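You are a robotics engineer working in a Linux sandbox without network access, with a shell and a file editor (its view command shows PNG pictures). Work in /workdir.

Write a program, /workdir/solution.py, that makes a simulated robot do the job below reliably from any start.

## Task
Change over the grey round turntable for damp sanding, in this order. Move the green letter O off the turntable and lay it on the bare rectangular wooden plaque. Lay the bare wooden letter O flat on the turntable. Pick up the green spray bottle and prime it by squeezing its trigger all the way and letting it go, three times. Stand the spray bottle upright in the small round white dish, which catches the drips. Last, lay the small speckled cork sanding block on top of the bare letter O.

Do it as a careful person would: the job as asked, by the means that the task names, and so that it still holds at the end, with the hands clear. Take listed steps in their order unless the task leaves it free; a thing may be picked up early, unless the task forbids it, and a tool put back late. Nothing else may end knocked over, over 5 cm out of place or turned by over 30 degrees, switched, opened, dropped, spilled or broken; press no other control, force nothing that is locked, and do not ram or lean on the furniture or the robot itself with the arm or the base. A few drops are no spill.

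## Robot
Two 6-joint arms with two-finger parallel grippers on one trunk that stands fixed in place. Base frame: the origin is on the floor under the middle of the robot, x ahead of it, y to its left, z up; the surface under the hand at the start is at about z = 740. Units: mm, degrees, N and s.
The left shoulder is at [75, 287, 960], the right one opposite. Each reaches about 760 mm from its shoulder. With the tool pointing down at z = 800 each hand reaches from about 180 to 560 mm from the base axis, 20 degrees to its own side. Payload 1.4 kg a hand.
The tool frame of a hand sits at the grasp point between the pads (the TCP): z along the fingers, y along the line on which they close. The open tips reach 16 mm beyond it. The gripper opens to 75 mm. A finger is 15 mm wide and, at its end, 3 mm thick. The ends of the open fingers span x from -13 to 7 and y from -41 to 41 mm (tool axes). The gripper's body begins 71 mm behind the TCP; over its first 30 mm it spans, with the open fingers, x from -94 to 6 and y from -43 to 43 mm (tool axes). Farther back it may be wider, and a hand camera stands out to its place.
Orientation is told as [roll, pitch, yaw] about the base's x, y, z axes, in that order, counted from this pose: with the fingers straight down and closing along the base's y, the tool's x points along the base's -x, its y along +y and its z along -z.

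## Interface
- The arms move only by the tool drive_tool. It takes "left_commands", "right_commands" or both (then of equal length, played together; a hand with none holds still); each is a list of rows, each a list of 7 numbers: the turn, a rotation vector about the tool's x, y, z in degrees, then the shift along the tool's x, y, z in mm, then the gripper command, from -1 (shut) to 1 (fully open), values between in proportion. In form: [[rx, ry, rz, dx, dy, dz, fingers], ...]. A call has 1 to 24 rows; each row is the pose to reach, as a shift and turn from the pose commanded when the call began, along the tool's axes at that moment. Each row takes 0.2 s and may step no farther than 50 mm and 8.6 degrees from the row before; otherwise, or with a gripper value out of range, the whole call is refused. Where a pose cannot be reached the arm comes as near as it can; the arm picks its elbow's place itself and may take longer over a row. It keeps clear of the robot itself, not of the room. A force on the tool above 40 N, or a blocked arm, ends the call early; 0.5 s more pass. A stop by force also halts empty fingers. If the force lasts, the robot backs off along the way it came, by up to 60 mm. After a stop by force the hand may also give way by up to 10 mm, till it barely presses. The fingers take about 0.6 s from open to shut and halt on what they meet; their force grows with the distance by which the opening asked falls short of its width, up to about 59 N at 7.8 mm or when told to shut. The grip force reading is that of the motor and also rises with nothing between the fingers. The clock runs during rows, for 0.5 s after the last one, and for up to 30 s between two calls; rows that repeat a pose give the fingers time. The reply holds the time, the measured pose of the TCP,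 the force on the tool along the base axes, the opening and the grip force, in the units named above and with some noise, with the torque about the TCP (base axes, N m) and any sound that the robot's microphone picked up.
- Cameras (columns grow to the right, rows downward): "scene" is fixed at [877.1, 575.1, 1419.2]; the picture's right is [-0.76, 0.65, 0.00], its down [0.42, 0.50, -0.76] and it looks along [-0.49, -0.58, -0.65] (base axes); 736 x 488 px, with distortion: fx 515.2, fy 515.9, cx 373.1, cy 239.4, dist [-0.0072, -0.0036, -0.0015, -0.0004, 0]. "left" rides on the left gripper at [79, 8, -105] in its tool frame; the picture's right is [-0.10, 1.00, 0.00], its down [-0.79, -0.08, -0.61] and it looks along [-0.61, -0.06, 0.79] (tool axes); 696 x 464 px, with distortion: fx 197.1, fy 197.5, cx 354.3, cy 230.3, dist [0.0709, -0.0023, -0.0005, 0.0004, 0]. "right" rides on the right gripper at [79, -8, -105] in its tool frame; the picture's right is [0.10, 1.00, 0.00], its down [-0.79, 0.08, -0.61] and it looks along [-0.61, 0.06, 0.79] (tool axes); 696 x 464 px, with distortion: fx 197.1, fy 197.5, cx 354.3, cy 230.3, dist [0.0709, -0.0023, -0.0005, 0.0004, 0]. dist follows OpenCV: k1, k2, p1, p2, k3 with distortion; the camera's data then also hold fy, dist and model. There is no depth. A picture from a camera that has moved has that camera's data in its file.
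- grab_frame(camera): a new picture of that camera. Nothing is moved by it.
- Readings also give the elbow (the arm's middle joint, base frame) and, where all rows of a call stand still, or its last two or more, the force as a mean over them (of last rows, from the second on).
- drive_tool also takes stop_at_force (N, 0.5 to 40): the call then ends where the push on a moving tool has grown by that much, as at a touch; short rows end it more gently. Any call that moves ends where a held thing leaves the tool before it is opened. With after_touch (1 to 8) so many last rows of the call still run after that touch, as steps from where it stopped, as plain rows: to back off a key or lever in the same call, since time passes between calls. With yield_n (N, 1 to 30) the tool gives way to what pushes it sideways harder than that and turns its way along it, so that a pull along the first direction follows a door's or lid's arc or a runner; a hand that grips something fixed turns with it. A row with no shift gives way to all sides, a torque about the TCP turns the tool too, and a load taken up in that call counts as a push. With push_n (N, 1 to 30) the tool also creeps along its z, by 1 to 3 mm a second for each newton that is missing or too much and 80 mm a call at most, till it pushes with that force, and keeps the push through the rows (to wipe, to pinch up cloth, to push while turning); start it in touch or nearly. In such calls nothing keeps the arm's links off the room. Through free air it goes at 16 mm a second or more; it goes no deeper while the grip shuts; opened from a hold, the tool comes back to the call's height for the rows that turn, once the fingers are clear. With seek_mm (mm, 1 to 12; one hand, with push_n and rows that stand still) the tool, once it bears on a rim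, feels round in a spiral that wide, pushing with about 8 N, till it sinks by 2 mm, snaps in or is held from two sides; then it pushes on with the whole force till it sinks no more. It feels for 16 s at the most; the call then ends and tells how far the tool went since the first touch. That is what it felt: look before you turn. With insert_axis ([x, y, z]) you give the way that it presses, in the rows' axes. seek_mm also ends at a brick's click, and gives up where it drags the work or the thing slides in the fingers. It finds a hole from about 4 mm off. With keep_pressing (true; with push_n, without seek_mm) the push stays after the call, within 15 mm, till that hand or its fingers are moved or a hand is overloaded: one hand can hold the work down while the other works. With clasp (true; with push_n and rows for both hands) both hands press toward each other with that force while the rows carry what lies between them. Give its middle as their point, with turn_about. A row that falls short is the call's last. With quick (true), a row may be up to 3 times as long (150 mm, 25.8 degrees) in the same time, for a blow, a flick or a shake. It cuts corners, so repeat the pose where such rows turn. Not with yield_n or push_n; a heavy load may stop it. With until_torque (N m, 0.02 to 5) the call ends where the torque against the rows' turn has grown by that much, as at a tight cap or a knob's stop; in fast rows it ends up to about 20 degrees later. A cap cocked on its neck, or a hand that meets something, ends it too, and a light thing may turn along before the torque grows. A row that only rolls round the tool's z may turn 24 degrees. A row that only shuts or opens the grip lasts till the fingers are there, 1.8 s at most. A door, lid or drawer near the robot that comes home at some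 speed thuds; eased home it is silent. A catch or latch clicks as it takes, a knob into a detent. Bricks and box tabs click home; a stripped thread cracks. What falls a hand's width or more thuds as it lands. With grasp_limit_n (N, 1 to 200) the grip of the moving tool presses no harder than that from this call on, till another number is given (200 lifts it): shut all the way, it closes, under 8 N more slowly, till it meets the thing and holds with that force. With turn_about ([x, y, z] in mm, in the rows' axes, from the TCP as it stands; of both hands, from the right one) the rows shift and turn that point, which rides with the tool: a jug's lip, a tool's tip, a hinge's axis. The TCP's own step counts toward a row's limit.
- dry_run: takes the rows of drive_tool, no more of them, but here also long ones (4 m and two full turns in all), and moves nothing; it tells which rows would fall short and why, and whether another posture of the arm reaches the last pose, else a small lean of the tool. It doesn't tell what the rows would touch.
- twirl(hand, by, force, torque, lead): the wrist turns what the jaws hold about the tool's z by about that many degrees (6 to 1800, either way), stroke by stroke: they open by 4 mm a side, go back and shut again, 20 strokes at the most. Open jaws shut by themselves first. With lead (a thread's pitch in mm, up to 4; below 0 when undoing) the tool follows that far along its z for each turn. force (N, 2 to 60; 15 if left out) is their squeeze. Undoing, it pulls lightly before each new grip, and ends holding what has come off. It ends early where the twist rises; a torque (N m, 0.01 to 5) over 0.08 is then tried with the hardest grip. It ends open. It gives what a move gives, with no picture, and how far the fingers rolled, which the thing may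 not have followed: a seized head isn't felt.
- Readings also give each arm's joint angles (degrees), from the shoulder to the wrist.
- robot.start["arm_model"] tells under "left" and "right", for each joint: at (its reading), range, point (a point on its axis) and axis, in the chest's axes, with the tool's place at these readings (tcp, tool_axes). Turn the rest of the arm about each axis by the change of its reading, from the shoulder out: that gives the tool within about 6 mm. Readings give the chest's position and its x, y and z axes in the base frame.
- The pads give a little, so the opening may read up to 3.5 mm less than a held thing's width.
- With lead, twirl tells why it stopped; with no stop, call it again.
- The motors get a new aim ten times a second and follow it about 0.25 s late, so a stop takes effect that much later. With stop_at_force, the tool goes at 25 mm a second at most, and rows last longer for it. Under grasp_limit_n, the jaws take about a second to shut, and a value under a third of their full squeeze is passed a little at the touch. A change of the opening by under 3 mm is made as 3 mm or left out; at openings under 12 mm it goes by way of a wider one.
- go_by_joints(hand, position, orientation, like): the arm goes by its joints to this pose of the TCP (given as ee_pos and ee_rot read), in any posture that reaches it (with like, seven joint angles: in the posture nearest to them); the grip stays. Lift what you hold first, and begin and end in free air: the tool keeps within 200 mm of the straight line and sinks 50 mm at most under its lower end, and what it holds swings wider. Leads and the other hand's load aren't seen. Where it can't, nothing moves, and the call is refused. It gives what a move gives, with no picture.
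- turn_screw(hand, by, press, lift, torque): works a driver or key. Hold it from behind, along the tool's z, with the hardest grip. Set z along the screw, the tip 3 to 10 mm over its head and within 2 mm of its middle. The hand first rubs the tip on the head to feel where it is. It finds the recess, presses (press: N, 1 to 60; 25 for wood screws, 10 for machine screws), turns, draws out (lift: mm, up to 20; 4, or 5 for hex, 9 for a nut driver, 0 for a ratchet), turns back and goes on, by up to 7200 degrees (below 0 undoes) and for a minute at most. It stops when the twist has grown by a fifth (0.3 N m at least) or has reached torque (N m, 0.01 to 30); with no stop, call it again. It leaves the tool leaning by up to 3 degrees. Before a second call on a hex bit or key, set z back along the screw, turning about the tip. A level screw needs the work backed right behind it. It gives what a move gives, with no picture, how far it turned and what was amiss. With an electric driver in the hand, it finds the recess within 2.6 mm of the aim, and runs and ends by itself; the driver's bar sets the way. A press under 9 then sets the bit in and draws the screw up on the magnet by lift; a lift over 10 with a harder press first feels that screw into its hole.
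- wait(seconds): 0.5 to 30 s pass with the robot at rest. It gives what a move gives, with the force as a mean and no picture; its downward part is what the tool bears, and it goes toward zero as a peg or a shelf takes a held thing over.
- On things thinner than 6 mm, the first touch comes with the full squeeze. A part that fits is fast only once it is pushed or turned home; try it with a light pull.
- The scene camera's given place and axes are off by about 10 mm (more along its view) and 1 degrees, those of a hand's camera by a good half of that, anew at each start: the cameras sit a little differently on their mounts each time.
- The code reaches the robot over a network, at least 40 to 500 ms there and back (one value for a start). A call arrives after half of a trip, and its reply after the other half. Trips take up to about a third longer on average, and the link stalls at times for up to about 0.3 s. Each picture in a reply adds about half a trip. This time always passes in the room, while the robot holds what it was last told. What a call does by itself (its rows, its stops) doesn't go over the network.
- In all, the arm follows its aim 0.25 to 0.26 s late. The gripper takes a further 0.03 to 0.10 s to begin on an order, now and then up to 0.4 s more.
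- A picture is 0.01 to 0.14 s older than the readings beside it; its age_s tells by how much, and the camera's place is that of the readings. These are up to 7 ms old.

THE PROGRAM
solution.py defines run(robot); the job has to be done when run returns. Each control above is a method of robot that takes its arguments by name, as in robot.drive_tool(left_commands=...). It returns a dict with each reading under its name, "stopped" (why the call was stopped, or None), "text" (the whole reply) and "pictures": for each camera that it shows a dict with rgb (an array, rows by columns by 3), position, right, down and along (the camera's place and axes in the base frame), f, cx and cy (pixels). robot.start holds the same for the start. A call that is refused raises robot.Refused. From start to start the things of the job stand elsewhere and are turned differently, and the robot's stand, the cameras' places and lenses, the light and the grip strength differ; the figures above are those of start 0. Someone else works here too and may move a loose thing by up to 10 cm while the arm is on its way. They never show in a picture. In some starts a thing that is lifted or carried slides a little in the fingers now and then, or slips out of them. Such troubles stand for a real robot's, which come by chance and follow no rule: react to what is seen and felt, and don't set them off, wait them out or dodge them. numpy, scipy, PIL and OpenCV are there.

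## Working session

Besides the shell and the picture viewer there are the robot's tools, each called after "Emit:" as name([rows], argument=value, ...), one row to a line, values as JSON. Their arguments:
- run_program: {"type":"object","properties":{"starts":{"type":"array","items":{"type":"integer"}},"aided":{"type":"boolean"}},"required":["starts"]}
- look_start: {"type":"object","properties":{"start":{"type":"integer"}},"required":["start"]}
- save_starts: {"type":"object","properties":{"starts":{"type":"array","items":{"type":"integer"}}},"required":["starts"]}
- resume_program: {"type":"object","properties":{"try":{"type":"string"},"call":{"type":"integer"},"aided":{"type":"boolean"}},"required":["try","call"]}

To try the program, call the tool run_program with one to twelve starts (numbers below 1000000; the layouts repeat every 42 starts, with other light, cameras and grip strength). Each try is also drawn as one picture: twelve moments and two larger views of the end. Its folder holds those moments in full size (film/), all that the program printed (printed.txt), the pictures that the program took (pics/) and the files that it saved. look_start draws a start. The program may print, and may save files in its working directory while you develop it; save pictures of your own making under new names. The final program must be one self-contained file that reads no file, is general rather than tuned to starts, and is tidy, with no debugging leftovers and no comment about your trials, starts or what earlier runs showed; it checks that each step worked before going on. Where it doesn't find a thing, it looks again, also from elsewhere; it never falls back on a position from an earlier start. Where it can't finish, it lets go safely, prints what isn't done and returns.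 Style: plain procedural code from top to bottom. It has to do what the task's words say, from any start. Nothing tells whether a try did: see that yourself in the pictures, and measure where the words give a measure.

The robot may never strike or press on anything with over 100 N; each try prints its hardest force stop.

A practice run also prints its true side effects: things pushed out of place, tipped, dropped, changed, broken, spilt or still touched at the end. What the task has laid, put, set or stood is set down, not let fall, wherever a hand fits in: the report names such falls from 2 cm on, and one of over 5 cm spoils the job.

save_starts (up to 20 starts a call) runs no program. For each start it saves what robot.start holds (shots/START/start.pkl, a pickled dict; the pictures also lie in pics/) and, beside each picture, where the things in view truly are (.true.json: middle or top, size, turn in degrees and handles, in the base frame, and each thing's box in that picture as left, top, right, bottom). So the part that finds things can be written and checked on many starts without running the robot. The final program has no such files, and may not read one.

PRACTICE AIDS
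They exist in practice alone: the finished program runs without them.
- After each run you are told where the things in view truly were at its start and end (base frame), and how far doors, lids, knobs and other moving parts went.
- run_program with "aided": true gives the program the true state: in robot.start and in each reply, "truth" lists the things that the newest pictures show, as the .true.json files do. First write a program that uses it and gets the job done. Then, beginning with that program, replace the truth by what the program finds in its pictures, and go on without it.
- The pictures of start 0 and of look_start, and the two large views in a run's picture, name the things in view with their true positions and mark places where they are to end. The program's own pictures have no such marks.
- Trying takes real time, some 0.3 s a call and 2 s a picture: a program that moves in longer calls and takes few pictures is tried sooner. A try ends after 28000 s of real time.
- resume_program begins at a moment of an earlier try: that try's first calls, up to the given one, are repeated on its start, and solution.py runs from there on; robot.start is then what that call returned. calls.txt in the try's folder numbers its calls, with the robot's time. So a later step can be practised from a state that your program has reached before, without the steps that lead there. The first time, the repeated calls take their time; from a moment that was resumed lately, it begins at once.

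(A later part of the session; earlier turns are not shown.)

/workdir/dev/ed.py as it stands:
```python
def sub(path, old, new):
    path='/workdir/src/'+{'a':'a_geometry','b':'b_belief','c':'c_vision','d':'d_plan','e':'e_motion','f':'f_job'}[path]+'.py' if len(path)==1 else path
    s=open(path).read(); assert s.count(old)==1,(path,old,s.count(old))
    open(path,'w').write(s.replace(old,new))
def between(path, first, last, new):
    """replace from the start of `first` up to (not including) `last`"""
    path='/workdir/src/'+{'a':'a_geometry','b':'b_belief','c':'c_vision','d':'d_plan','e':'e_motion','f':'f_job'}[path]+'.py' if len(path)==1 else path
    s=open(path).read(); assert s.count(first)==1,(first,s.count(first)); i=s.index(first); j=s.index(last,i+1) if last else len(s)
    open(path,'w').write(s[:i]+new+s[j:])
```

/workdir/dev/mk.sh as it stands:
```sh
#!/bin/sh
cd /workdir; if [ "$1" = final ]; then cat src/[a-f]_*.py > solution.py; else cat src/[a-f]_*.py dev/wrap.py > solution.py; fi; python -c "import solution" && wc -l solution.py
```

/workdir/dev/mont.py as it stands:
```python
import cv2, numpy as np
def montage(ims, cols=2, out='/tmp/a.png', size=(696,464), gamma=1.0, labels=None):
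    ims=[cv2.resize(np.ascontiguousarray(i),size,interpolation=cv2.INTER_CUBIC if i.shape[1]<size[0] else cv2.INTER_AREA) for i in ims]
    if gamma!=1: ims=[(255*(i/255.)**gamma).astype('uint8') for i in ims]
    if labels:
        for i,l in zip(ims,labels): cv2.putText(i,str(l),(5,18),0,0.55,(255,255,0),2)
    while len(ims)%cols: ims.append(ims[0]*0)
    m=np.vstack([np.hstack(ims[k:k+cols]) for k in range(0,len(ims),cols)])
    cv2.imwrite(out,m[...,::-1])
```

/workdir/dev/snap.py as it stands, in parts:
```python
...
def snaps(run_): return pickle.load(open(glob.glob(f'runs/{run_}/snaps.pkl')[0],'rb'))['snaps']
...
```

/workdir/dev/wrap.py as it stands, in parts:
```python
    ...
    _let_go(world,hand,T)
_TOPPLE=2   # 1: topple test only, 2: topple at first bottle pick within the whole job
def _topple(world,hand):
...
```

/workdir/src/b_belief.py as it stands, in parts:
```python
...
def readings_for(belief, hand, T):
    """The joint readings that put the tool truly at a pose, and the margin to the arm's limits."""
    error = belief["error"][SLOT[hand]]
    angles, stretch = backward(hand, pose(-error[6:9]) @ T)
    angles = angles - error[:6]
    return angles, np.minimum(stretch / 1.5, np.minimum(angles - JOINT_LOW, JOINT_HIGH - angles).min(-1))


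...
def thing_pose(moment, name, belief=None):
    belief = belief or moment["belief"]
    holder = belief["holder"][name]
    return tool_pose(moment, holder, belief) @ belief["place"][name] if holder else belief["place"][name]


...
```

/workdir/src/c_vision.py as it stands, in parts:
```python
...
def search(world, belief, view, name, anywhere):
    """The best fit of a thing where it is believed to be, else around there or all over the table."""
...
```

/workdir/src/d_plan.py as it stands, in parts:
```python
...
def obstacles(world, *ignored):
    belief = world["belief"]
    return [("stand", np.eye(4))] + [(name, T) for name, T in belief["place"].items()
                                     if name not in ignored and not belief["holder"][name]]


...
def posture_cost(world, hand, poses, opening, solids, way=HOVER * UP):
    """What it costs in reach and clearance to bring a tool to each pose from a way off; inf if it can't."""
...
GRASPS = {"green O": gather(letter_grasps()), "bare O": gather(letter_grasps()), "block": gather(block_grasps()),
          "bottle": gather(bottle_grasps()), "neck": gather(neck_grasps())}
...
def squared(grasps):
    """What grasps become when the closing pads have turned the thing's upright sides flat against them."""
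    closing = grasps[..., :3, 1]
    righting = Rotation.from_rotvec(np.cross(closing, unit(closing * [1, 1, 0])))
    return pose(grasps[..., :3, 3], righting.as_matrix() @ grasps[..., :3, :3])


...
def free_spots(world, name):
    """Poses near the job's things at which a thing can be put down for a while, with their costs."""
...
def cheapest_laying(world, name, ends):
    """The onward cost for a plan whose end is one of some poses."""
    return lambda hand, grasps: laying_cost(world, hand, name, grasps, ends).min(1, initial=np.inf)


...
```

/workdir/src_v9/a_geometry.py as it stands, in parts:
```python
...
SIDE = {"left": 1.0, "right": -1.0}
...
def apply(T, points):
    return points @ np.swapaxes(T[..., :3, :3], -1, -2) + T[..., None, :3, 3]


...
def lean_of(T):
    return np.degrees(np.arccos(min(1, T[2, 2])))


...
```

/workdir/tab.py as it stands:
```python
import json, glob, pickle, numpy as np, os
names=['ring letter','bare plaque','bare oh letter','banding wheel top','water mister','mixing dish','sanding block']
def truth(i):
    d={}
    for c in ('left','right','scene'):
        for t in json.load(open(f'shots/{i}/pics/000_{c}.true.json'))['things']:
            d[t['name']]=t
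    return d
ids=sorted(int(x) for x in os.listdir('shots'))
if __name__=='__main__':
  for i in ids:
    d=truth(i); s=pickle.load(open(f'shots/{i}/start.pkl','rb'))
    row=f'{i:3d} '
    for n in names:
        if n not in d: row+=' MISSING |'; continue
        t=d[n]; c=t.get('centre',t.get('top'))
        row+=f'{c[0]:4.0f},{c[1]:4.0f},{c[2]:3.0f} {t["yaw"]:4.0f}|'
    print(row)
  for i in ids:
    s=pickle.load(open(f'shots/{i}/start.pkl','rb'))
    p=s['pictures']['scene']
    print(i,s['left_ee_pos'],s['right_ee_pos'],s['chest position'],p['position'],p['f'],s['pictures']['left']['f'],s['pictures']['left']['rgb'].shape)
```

```bash
cd /workdir; cat > /tmp/s1.py <<'E'
import glob,re,os
rows=[]
for f in sorted(glob.glob('runs/*/log.txt')):
    run=f.split('/')[1]
    if int(run[:3])<25: continue
    L=open(f).read().split('\n')
    for i,l in enumerate(L):
        if 'slipped out' in l and '!!' in l and not ('slipped out' in L[i-1]):
            if any('FORCED DROP' in x for x in L[max(0,i-3):i]): continue
            prev=[x for x in L[max(0,i-2):i]]
            chain=[x.split()[3] for x in L[i:i+4] if 'slipped out' in x]
            print(run,re.sub(' +',' ',prev[-1])[:95],'|',re.search(r'the (.*) slipped',l).group(1),chain)
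E
python /tmp/s1.py; echo; grep -c "slipped" runs/05[3-6]*/printed.txt | grep -v ":0"
```

```text
029_start42  48 115.7 drive r 9 [ 633.5 -114.2 895.2] w 0.0 f 45.4 [-0.9 -1.1 0.1] stopped in row 9 (right  | green O ['lift', 'pick']
029_start42 124 234.6 drive r 13 [425.3 -18. 908.1] w 0.0 f 45.4 [-3. -2.7 -1.7] stopped in row 11 (right h | green O ['travel', 'set_down']
029_start46 167 316.3 drive r 20 [592.3 -88.6 944.5] w 0.0 f 38.5 [ 1.9 1.4 -0.3] stopped in row 16 (right  | bare O ['travel', 'set_down']
030_start42  52 116.0 drive r 24 [ 601.9 -138.2 935. ] w 0.0 f 44.1 [ 0.2 -0.1 0.9] stopped in row 7 (right | green O ['travel', 'set_down']
034_start1011 160 372.9 drive l 10 [ 489.7 197.5 1011.2] w 17.9 f 0.0 [ 0. 0.2 -3.2]  | bottle ['lift', 'pick']
034_start1018 160 386.7 go_by l 0 [ 497.8 170.7 1004.3] w 0.0 f 42.7 [1.3 0.1 1.3] stopped (left hand): the h | bottle ['lift', 'pick']
034_start1018 180 421.4 go_by l 0 [ 496. 169.6 1022.2] w 0.0 f 41.8 [-0.7 0.4 1.9] stopped (left hand): the h | bottle ['lift', 'pick']
036_start1020 196 450.0 < travel ['right'] [ 233.6 -506.8 1050. ] h-50 t20 miss [-1. 2.3 0.9] 0.0s | bottle ['travel', 'set_down']
036_start1022  45 106.0 drive r 10 [ 648.2 -105.9 882.7] w 0.0 f 26.6 [-0.4 0.8 -1.4] stopped in row 10 (righ | green O ['lift', 'pick']
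036_start1022  63 144.4 drive l 10 [549.7 227. 992. ] w 0.0 f 42.2 [ 0.1 0.6 -0.5] stopped in row 6 (left han | bottle ['lift', 'pick']
038_start1023 127 184.0 drive l 10 [ 522.2 -196.9 904. ] w 0.0 f 43.5 [ 1.1 -0.9 -1.8] stopped in row 10 (lef | green O ['lift', 'pick']
039_start1023 184 279.7 drive l 10 [ 647.6 270.2 1023.2] w 0.0 f 43.2 [-0.2 -0.3 -0.3] stopped in row 10 (lef | bottle ['lift', 'pick']
040_start1045 112 236.6 drive r 19 [ 633. -112.4 930.5] w 0.0 f 43.2 [ 0.4 -0.6 0. ] stopped in row 4 (right  | green O ['travel', 'set_down']
040_start1045 129 275.8 drive r 12 [664.6 -65.6 898.7] w 0.0 f 38.0 [ 0.7 -0.3 1.3] stopped in row 6 (right h | green O ['travel', 'set_down']
040_start1046 124 222.8 go_by l 0 [ 450.8 65.9 1015.7] w 0.0 f 43.9 [ 0.5 -0.7 1. ] stopped (left hand): the  | bottle ['lift', 'pick']
040_start2017  44 98.0 drive l 10 [639.3 75.9 890.8] w 0.0 f 39.9 [ 0. -0.2 -0.8] stopped in row 6 (left hand | green O ['travel', 'set_down']
040_start2018  87 221.1 drive l 9 [344.1 -80.2 818.4] w 0.0 f 38.6 [-0.6 0.3 0.2] stopped in row 9 (left hand | green O ['lift', 'pick']
040_start2018 147 346.7 drive r 21 [ 481.4 -203.4 890. ] w 0.0 f 38.2 [ 0.3 0.1 -0.1] stopped in row 7 (right | bare O ['travel', 'set_down']
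040_start2021 163 397.6 drive l 10 [ 549.9 221.9 1005.4] w 0.0 f 38.6 [-0.4 -0.5 -1.2] stopped in row 10 (lef | bottle ['lift', 'pick']
040_start2022 117 218.8 drive l 10 [ 340.1 49.3 1022.8] w 0.0 f 45.0 [ 0.3 -0.2 0. ] stopped in row 10 (left  | bottle ['lift', 'pick']
041_start1045  97 194.3 < lift ['right'] 0.0s | green O ['pick']
042_start79 163 288.5 drive r 24 [ 378.1 -176.5 827.7] w 0.0 f 38.3 [0.2 0.4 0.1] stopped in row 5 (right h | bare O ['travel', 'set_down']
043_start2029 120 251.7 drive l 9 [ 410.4 471.7 1000.1] w 0.0 f 40.2 [ 0.4 0.9 -0.9] stopped in row 9 (left h | bottle ['lift', 'pick']
043_start2032  46 127.5 drive l 9 [657.6 -20.2 906.4] w 0.0 f 44.4 [-0.9 0.4 -1.9] stopped in row 9 (left han | green O ['lift', 'pick']
043_start2032 136 271.1 drive l 2 [343.8 -44.2 971. ] w 23.7 f 57.8 [ 0.7 -0.1 0.6]  | bottle ['lift', 'pick']
052_start2036 113 284.2 drive l 10 [ 478.1 93. 1001.3] w 0.0 f 40.1 [0.2 0.3 1.6] stopped in row 6 (left hand | bottle ['lift', 'pick']
052_start2047 116 227.7 drive r 9 [611.2 -81.8 874.1] w 0.0 f 36.4 [ 0.1 -0.3 0.7] stopped in row 9 (right ha | green O ['lift', 'pick']
052_start2047 134 269.3 drive r 22 [ 661.3 -127.8 892.3] w 0.0 f 40.2 [-1.7 0.1 -0.6] stopped in row 7 (right | green O ['travel', 'set_down']
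057_start3063 120 279.9 drive l 9 [434.7 136.4 907.7] w 0.0 f 46.2 [0.4 0.1 0. ] stopped in row 9 (left hand) | bottle ['lift', 'pick']
058_start3061 102 176.0 go_by r 0 [491.8 -98.2 835.7] w 0.0 f 39.0 [ 0.1 -0.5 2.2] stopped (right hand): the  | bottle ['lift', 'pick']
058_start3061 290 479.2 go_by r 0 [ 595.4 -354.7 986.7] w 0.0 f 36.3 [-0.8 0. -0.8] stopped (right hand): the | bottle ['lift', 'pick']
058_start3061 307 507.4 go_by r 0 [ 593.2 -354.7 987.1] w 0.0 f 31.5 [ 1.9 -0.3 0.7] stopped (right hand): th | bottle ['lift', 'pick']

runs/053_start2052/printed.txt:2
runs/053_start2054/printed.txt:1
runs/054_start3027/printed.txt:1
runs/054_start3030/printed.txt:1
runs/054_start3031/printed.txt:1
runs/054_start3035/printed.txt:2
runs/055_start3047/printed.txt:1
runs/056_start3056/printed.txt:1
runs/056_start3061/printed.txt:1
```

```bash
cd /workdir; cat > /tmp/s2.py <<'E'
import glob,re,os,collections
C=collections.Counter(); per=collections.defaultdict(list)
for f in sorted(glob.glob('runs/*/log.txt')):
    run=f.split('/')[1]
    if int(run[:3])<33: continue
    L=[re.sub(' +',' ',l).strip() for l in open(f).read().split('\n')]
    calls={int(l.split()[0]):l.split()[3] for l in open(f.replace('log.txt','calls.txt')) if l.split() and l.split()[0].isdigit() and len(l.split())>3}
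    for i,l in enumerate(L):
        m=re.search(r'drive [lr] 2 .* w (2[0-9]\.\d|3[01]\.\d) f (\d+\.\d)',l)
        if m and float(m.group(2))>35:
            end=next((x for x in L[i+1:i+8] if 'pick' in x),'')
            if 'bottle' not in end or any('FORCED DROP' in x for x in L[i:i+6]): continue
            if not any('lift' in x for x in L[i+1:i+4]): continue
            kind=calls.get(int(l.split()[0])+1)
            slip='slipped' in end
            C[kind,slip]+=1; per[run].append(kind[0]+('!' if slip else ''))
print(C)
print({k:''.join(v) for k,v in per.items() if 'g' in ''.join(v) or '!' in ''.join(v)})
E
python /tmp/s2.py; grep -n "" runs/056_start3061/printed.txt | head; sed -n '50,75p' runs/056_start3061/calls.txt
```

```text
Counter({('drive_tool', False): 128, ('go_by_joints', False): 77, ('go_by_joints', True): 7, ('drive_tool', True): 6, ('wait', True): 1, ('wait', False): 1})
{'033_start439': 'gd', '033_start457': 'gg', '034_start1011': 'd!d', '034_start1015': 'g', '034_start1018': 'g!g!d', '035_start1012': 'gg', '036_start1022': 'w!w', '036_start1023': 'ggd', '036_start1026': 'g', '036_start1027': 'ggd', '036_start1031': 'gd', '038_start1023': 'gg', '038_start1037': 'gg', '039_start1023': 'ddd!ggggg', '039_start1037': 'gddddddg', '039_start1044': 'dddgdddg', '040_start1045': 'g', '040_start1046': 'g!d', '040_start2020': 'gg', '040_start2021': 'd!dg', '040_start2022': 'd!d', '041_start1037': 'gg', '041_start1045': 'gg', '041_start37': 'g', '042_start121': 'gg', '042_start37': 'gg', '042_start457': 'gg', '042_start71': 'gg', '042_start79': 'gg', '043_start2023': 'g', '043_start2026': 'gg', '043_start2029': 'd!d', '043_start2030': 'dgg', '043_start2031': 'gg', '043_start2032': 'g!g', '043_start2034': 'g', '044_start2023': 'g', '045_start7': 'gg', '046_start7':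 'g', '047_start20': 'dg', '047_start7': 'gd', '050_start71': 'ggd', '050_start79': 'gg', '052_start2035': 'gg', '052_start2036': 'd!g', '052_start2039': 'gd', '052_start2045': 'gg', '052_start2047': 'ggd', '057_start3061': 'gg', '058_start3061': 'gg!ddg!g!ddd', '058_start3066': 'dggd', '058_start3069': 'dddg'}
1:Trouble: the bottle slipped out of the left hand
2:Trouble: no grasp of the green O will do
3:Trouble: no grasp of the green O will do
4:Trouble: no grasp of the green O will do
5:Trouble: no grasp of the green O will do
6:Trouble: no grasp of the green O will do
7:Trouble: no grasp of the green O will do
8:Not done: lay the green O on the plaque; lay the bare O on the turntable; prime the bottle; stand the bottle in the dish; lay the block on the bare O; check that all of it holds
50 100.2 s grab_frame
51 105.7 s wait
52 105.8 s grab_frame
53 111.3 s wait
54 111.4 s grab_frame
55 116.8 s wait
56 116.9 s grab_frame
57 121.8 s wait
58 121.8 s grab_frame
59 126.9 s wait
60 126.9 s grab_frame
61 131.9 s go_by_joints
62 137.3 s drive_tool
63 140.2 s drive_tool
```

```bash
cd /workdir; cat dev/load.py; cat > /tmp/s3.py <<'E'
import sys; sys.path.insert(0,'dev')
from load import *
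from mont import montage
ims=[]
for run in ('058_start3067','058_start3068','058_start3070'):
    D=pickle.load(open(f'runs/{run}/snaps.pkl','rb'))
    s=D['snaps'][-1]; w={**s['world'],**D['maps'],'belief':s['after'],'dice':np.random.default_rng(0)}
    T=thing_pose(w,'bottle'); neck=apply(T,np.array([[0,0,148.]]))[0]
    G=GRASPS['neck'][0]
    print(run,'neck',neck,'axis',T[:3,2].round(2),'lean',lean_of(T))
    for h in SIDE:
        tk=posture_cost(w,h,T@G,52,obstacles(w,'bottle')); m=readings_for(w['belief'],h,T@G)[1]
        on=cheapest_laying(w,'bottle',free_spots(w,'bottle'))(h,squared(G))
        print(h,'reach',(m>2).sum(),'take',np.isfinite(tk).sum(),tk.min(),'onward',np.isfinite(on).sum(),'both',(tk+on).min())
    ims.append(cv2.imdecode(s['pic']['rgb'],1))
montage(ims,2,'/tmp/a.png',gamma=0.8)
E
python /tmp/s3.py
```

```text
import sys,pickle,time,glob,os; sys.path.insert(0,'dev'); sys.path.insert(0,'.')
exec(compile(''.join(open(f).read() for f in sorted(glob.glob('/workdir/src/[a-f]_*.py'))),'all','exec'))
from tab import truth, ids
from mont import montage
np.set_printoptions(precision=1,suppress=True,linewidth=200)
NAMES={'green O':'ring letter','bare O':'bare oh letter','plaque':'bare plaque','block':'sanding block','dish':'mixing dish','turntable':'banding wheel top','bottle':'water mister'}
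def true_poses(things):
    d={t['name']:t for t in things}; out={}
    for k,n in NAMES.items():
        if n not in d: continue
        t=d[n]; c=t.get('centre',t.get('top'))
        out[k]=pose([c[0],c[1],t['foot_top_z'][0] if 'foot_top_z' in t else 740],turn('z',t['yaw']))
    if 'bottle' in out: out['bottle']=out['bottle']@pose([8.7,0,0])
    return out
def rpose(r,hand): return pose(r[hand+'_ee_pos'],turn('xyz',r[hand+'_ee_rot'])@DOWN)
def mkworld(s):
    import types
    return first_world(types.SimpleNamespace(start=s))
def perr(name,T,U):
    d=T[:3,3]-U[:3,3]; a=untwist(inv(U)@T)[5]; p={'bottle':360}.get(name,180)
    return norm(d), 0 if name in('dish','turntable') else (a+p/2)%p-p/2
def draw(w,b,v,rgb,names,zoom=2):
    im=cv2.resize(rgb,None,fx=zoom,fy=zoom,interpolation=cv2.INTER_CUBIC)
    e=expected_edges(b,v,names)
    if e:
      for p,c in zip(e['pixel'],e['crease']): cv2.circle(im,tuple(int(x) for x in np.round(((p+.5)*zoom-.5)*16)),14,(0,0,255) if c else (255,0,0),-1,cv2.LINE_AA,4)
    return im
058_start3067 neck [224.8  69.5 751.9] axis [-1.  -0.2 -0.2] lean 101.12360301347259
left reach 24 take 0 inf onward 42 both inf
right reach 20 take 0 inf onward 42 both inf
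058_start3068 neck [684.4 109.1 777.6] axis [ 0.9 -0.5  0.1] lean 85.1315308544217
left reach 0 take 0 inf onward 42 both inf
right reach 0 take 0 inf onward 42 both inf
058_start3070 neck [609.4 342.7 759.3] axis [ 0.6  0.8 -0.1] lean 94.9056780503574
left reach 3 take 0 inf onward 42 both inf
right reach 0 take 0 inf onward 42 both inf
```

View /tmp/a.png

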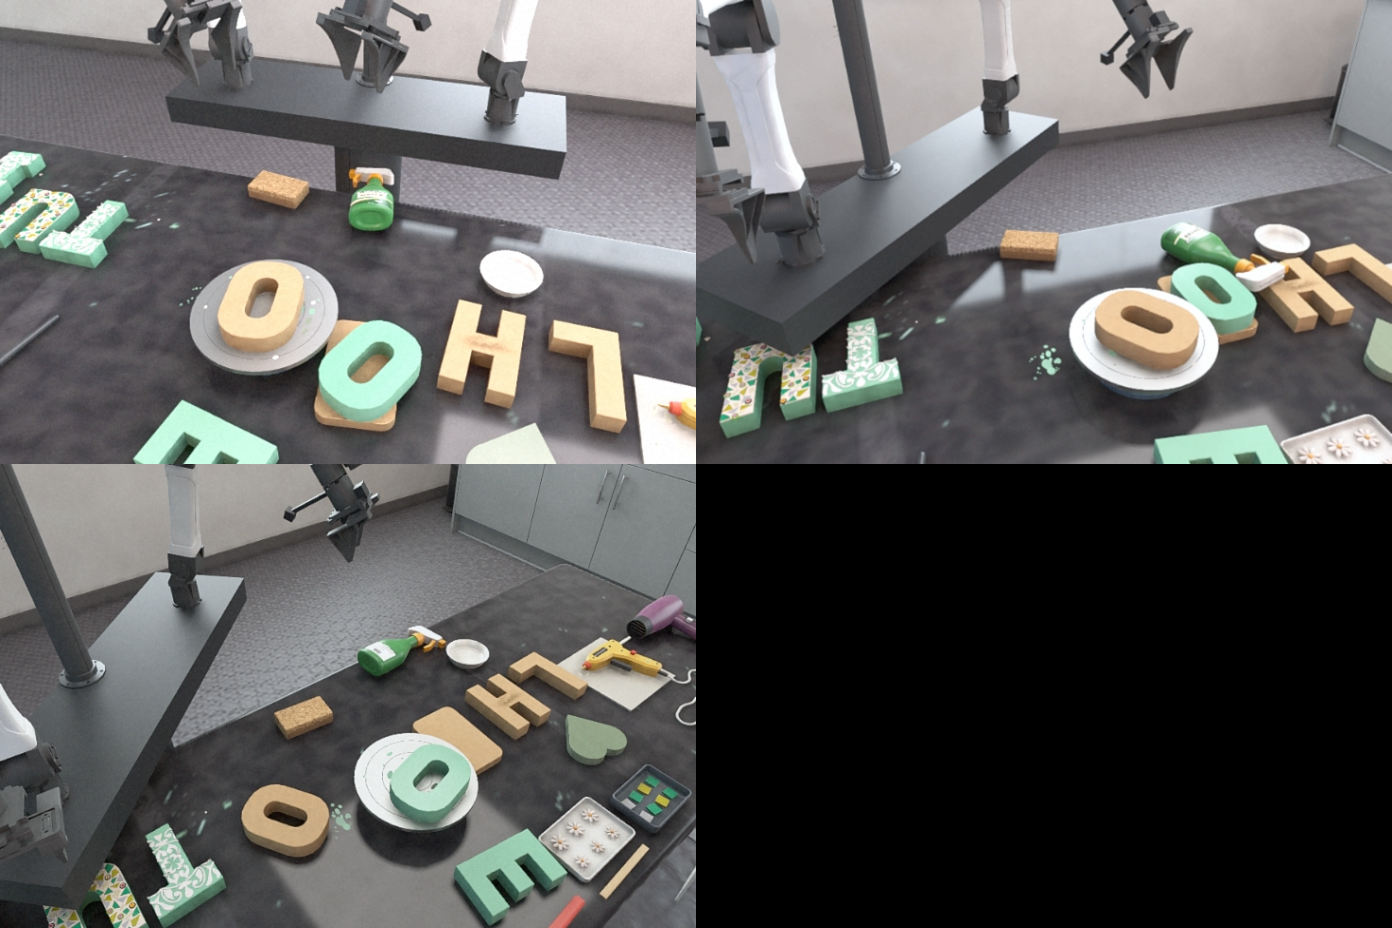

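```bash
cd /workdir; python - <<'E'
import sys; sys.path.insert(0,'dev')
from ed import *
sub('dev/wrap.py','_TOPPLE=2 ','_TOPPLE=0 ')
E
dev/mk.sh final; awk 'length>120{print FILENAME": "FNR}' solution.py; python -m pyflakes solution.py 2>&1 | head; grep -n "_log\|_TOPPLE\|pickle\|open(" solution.py; rm -rf src_v10; cp -r src src_v10; cp solution.py dev/final_v10.py
```

```text
1951 solution.py
python3.13: No module named pyflakes
```

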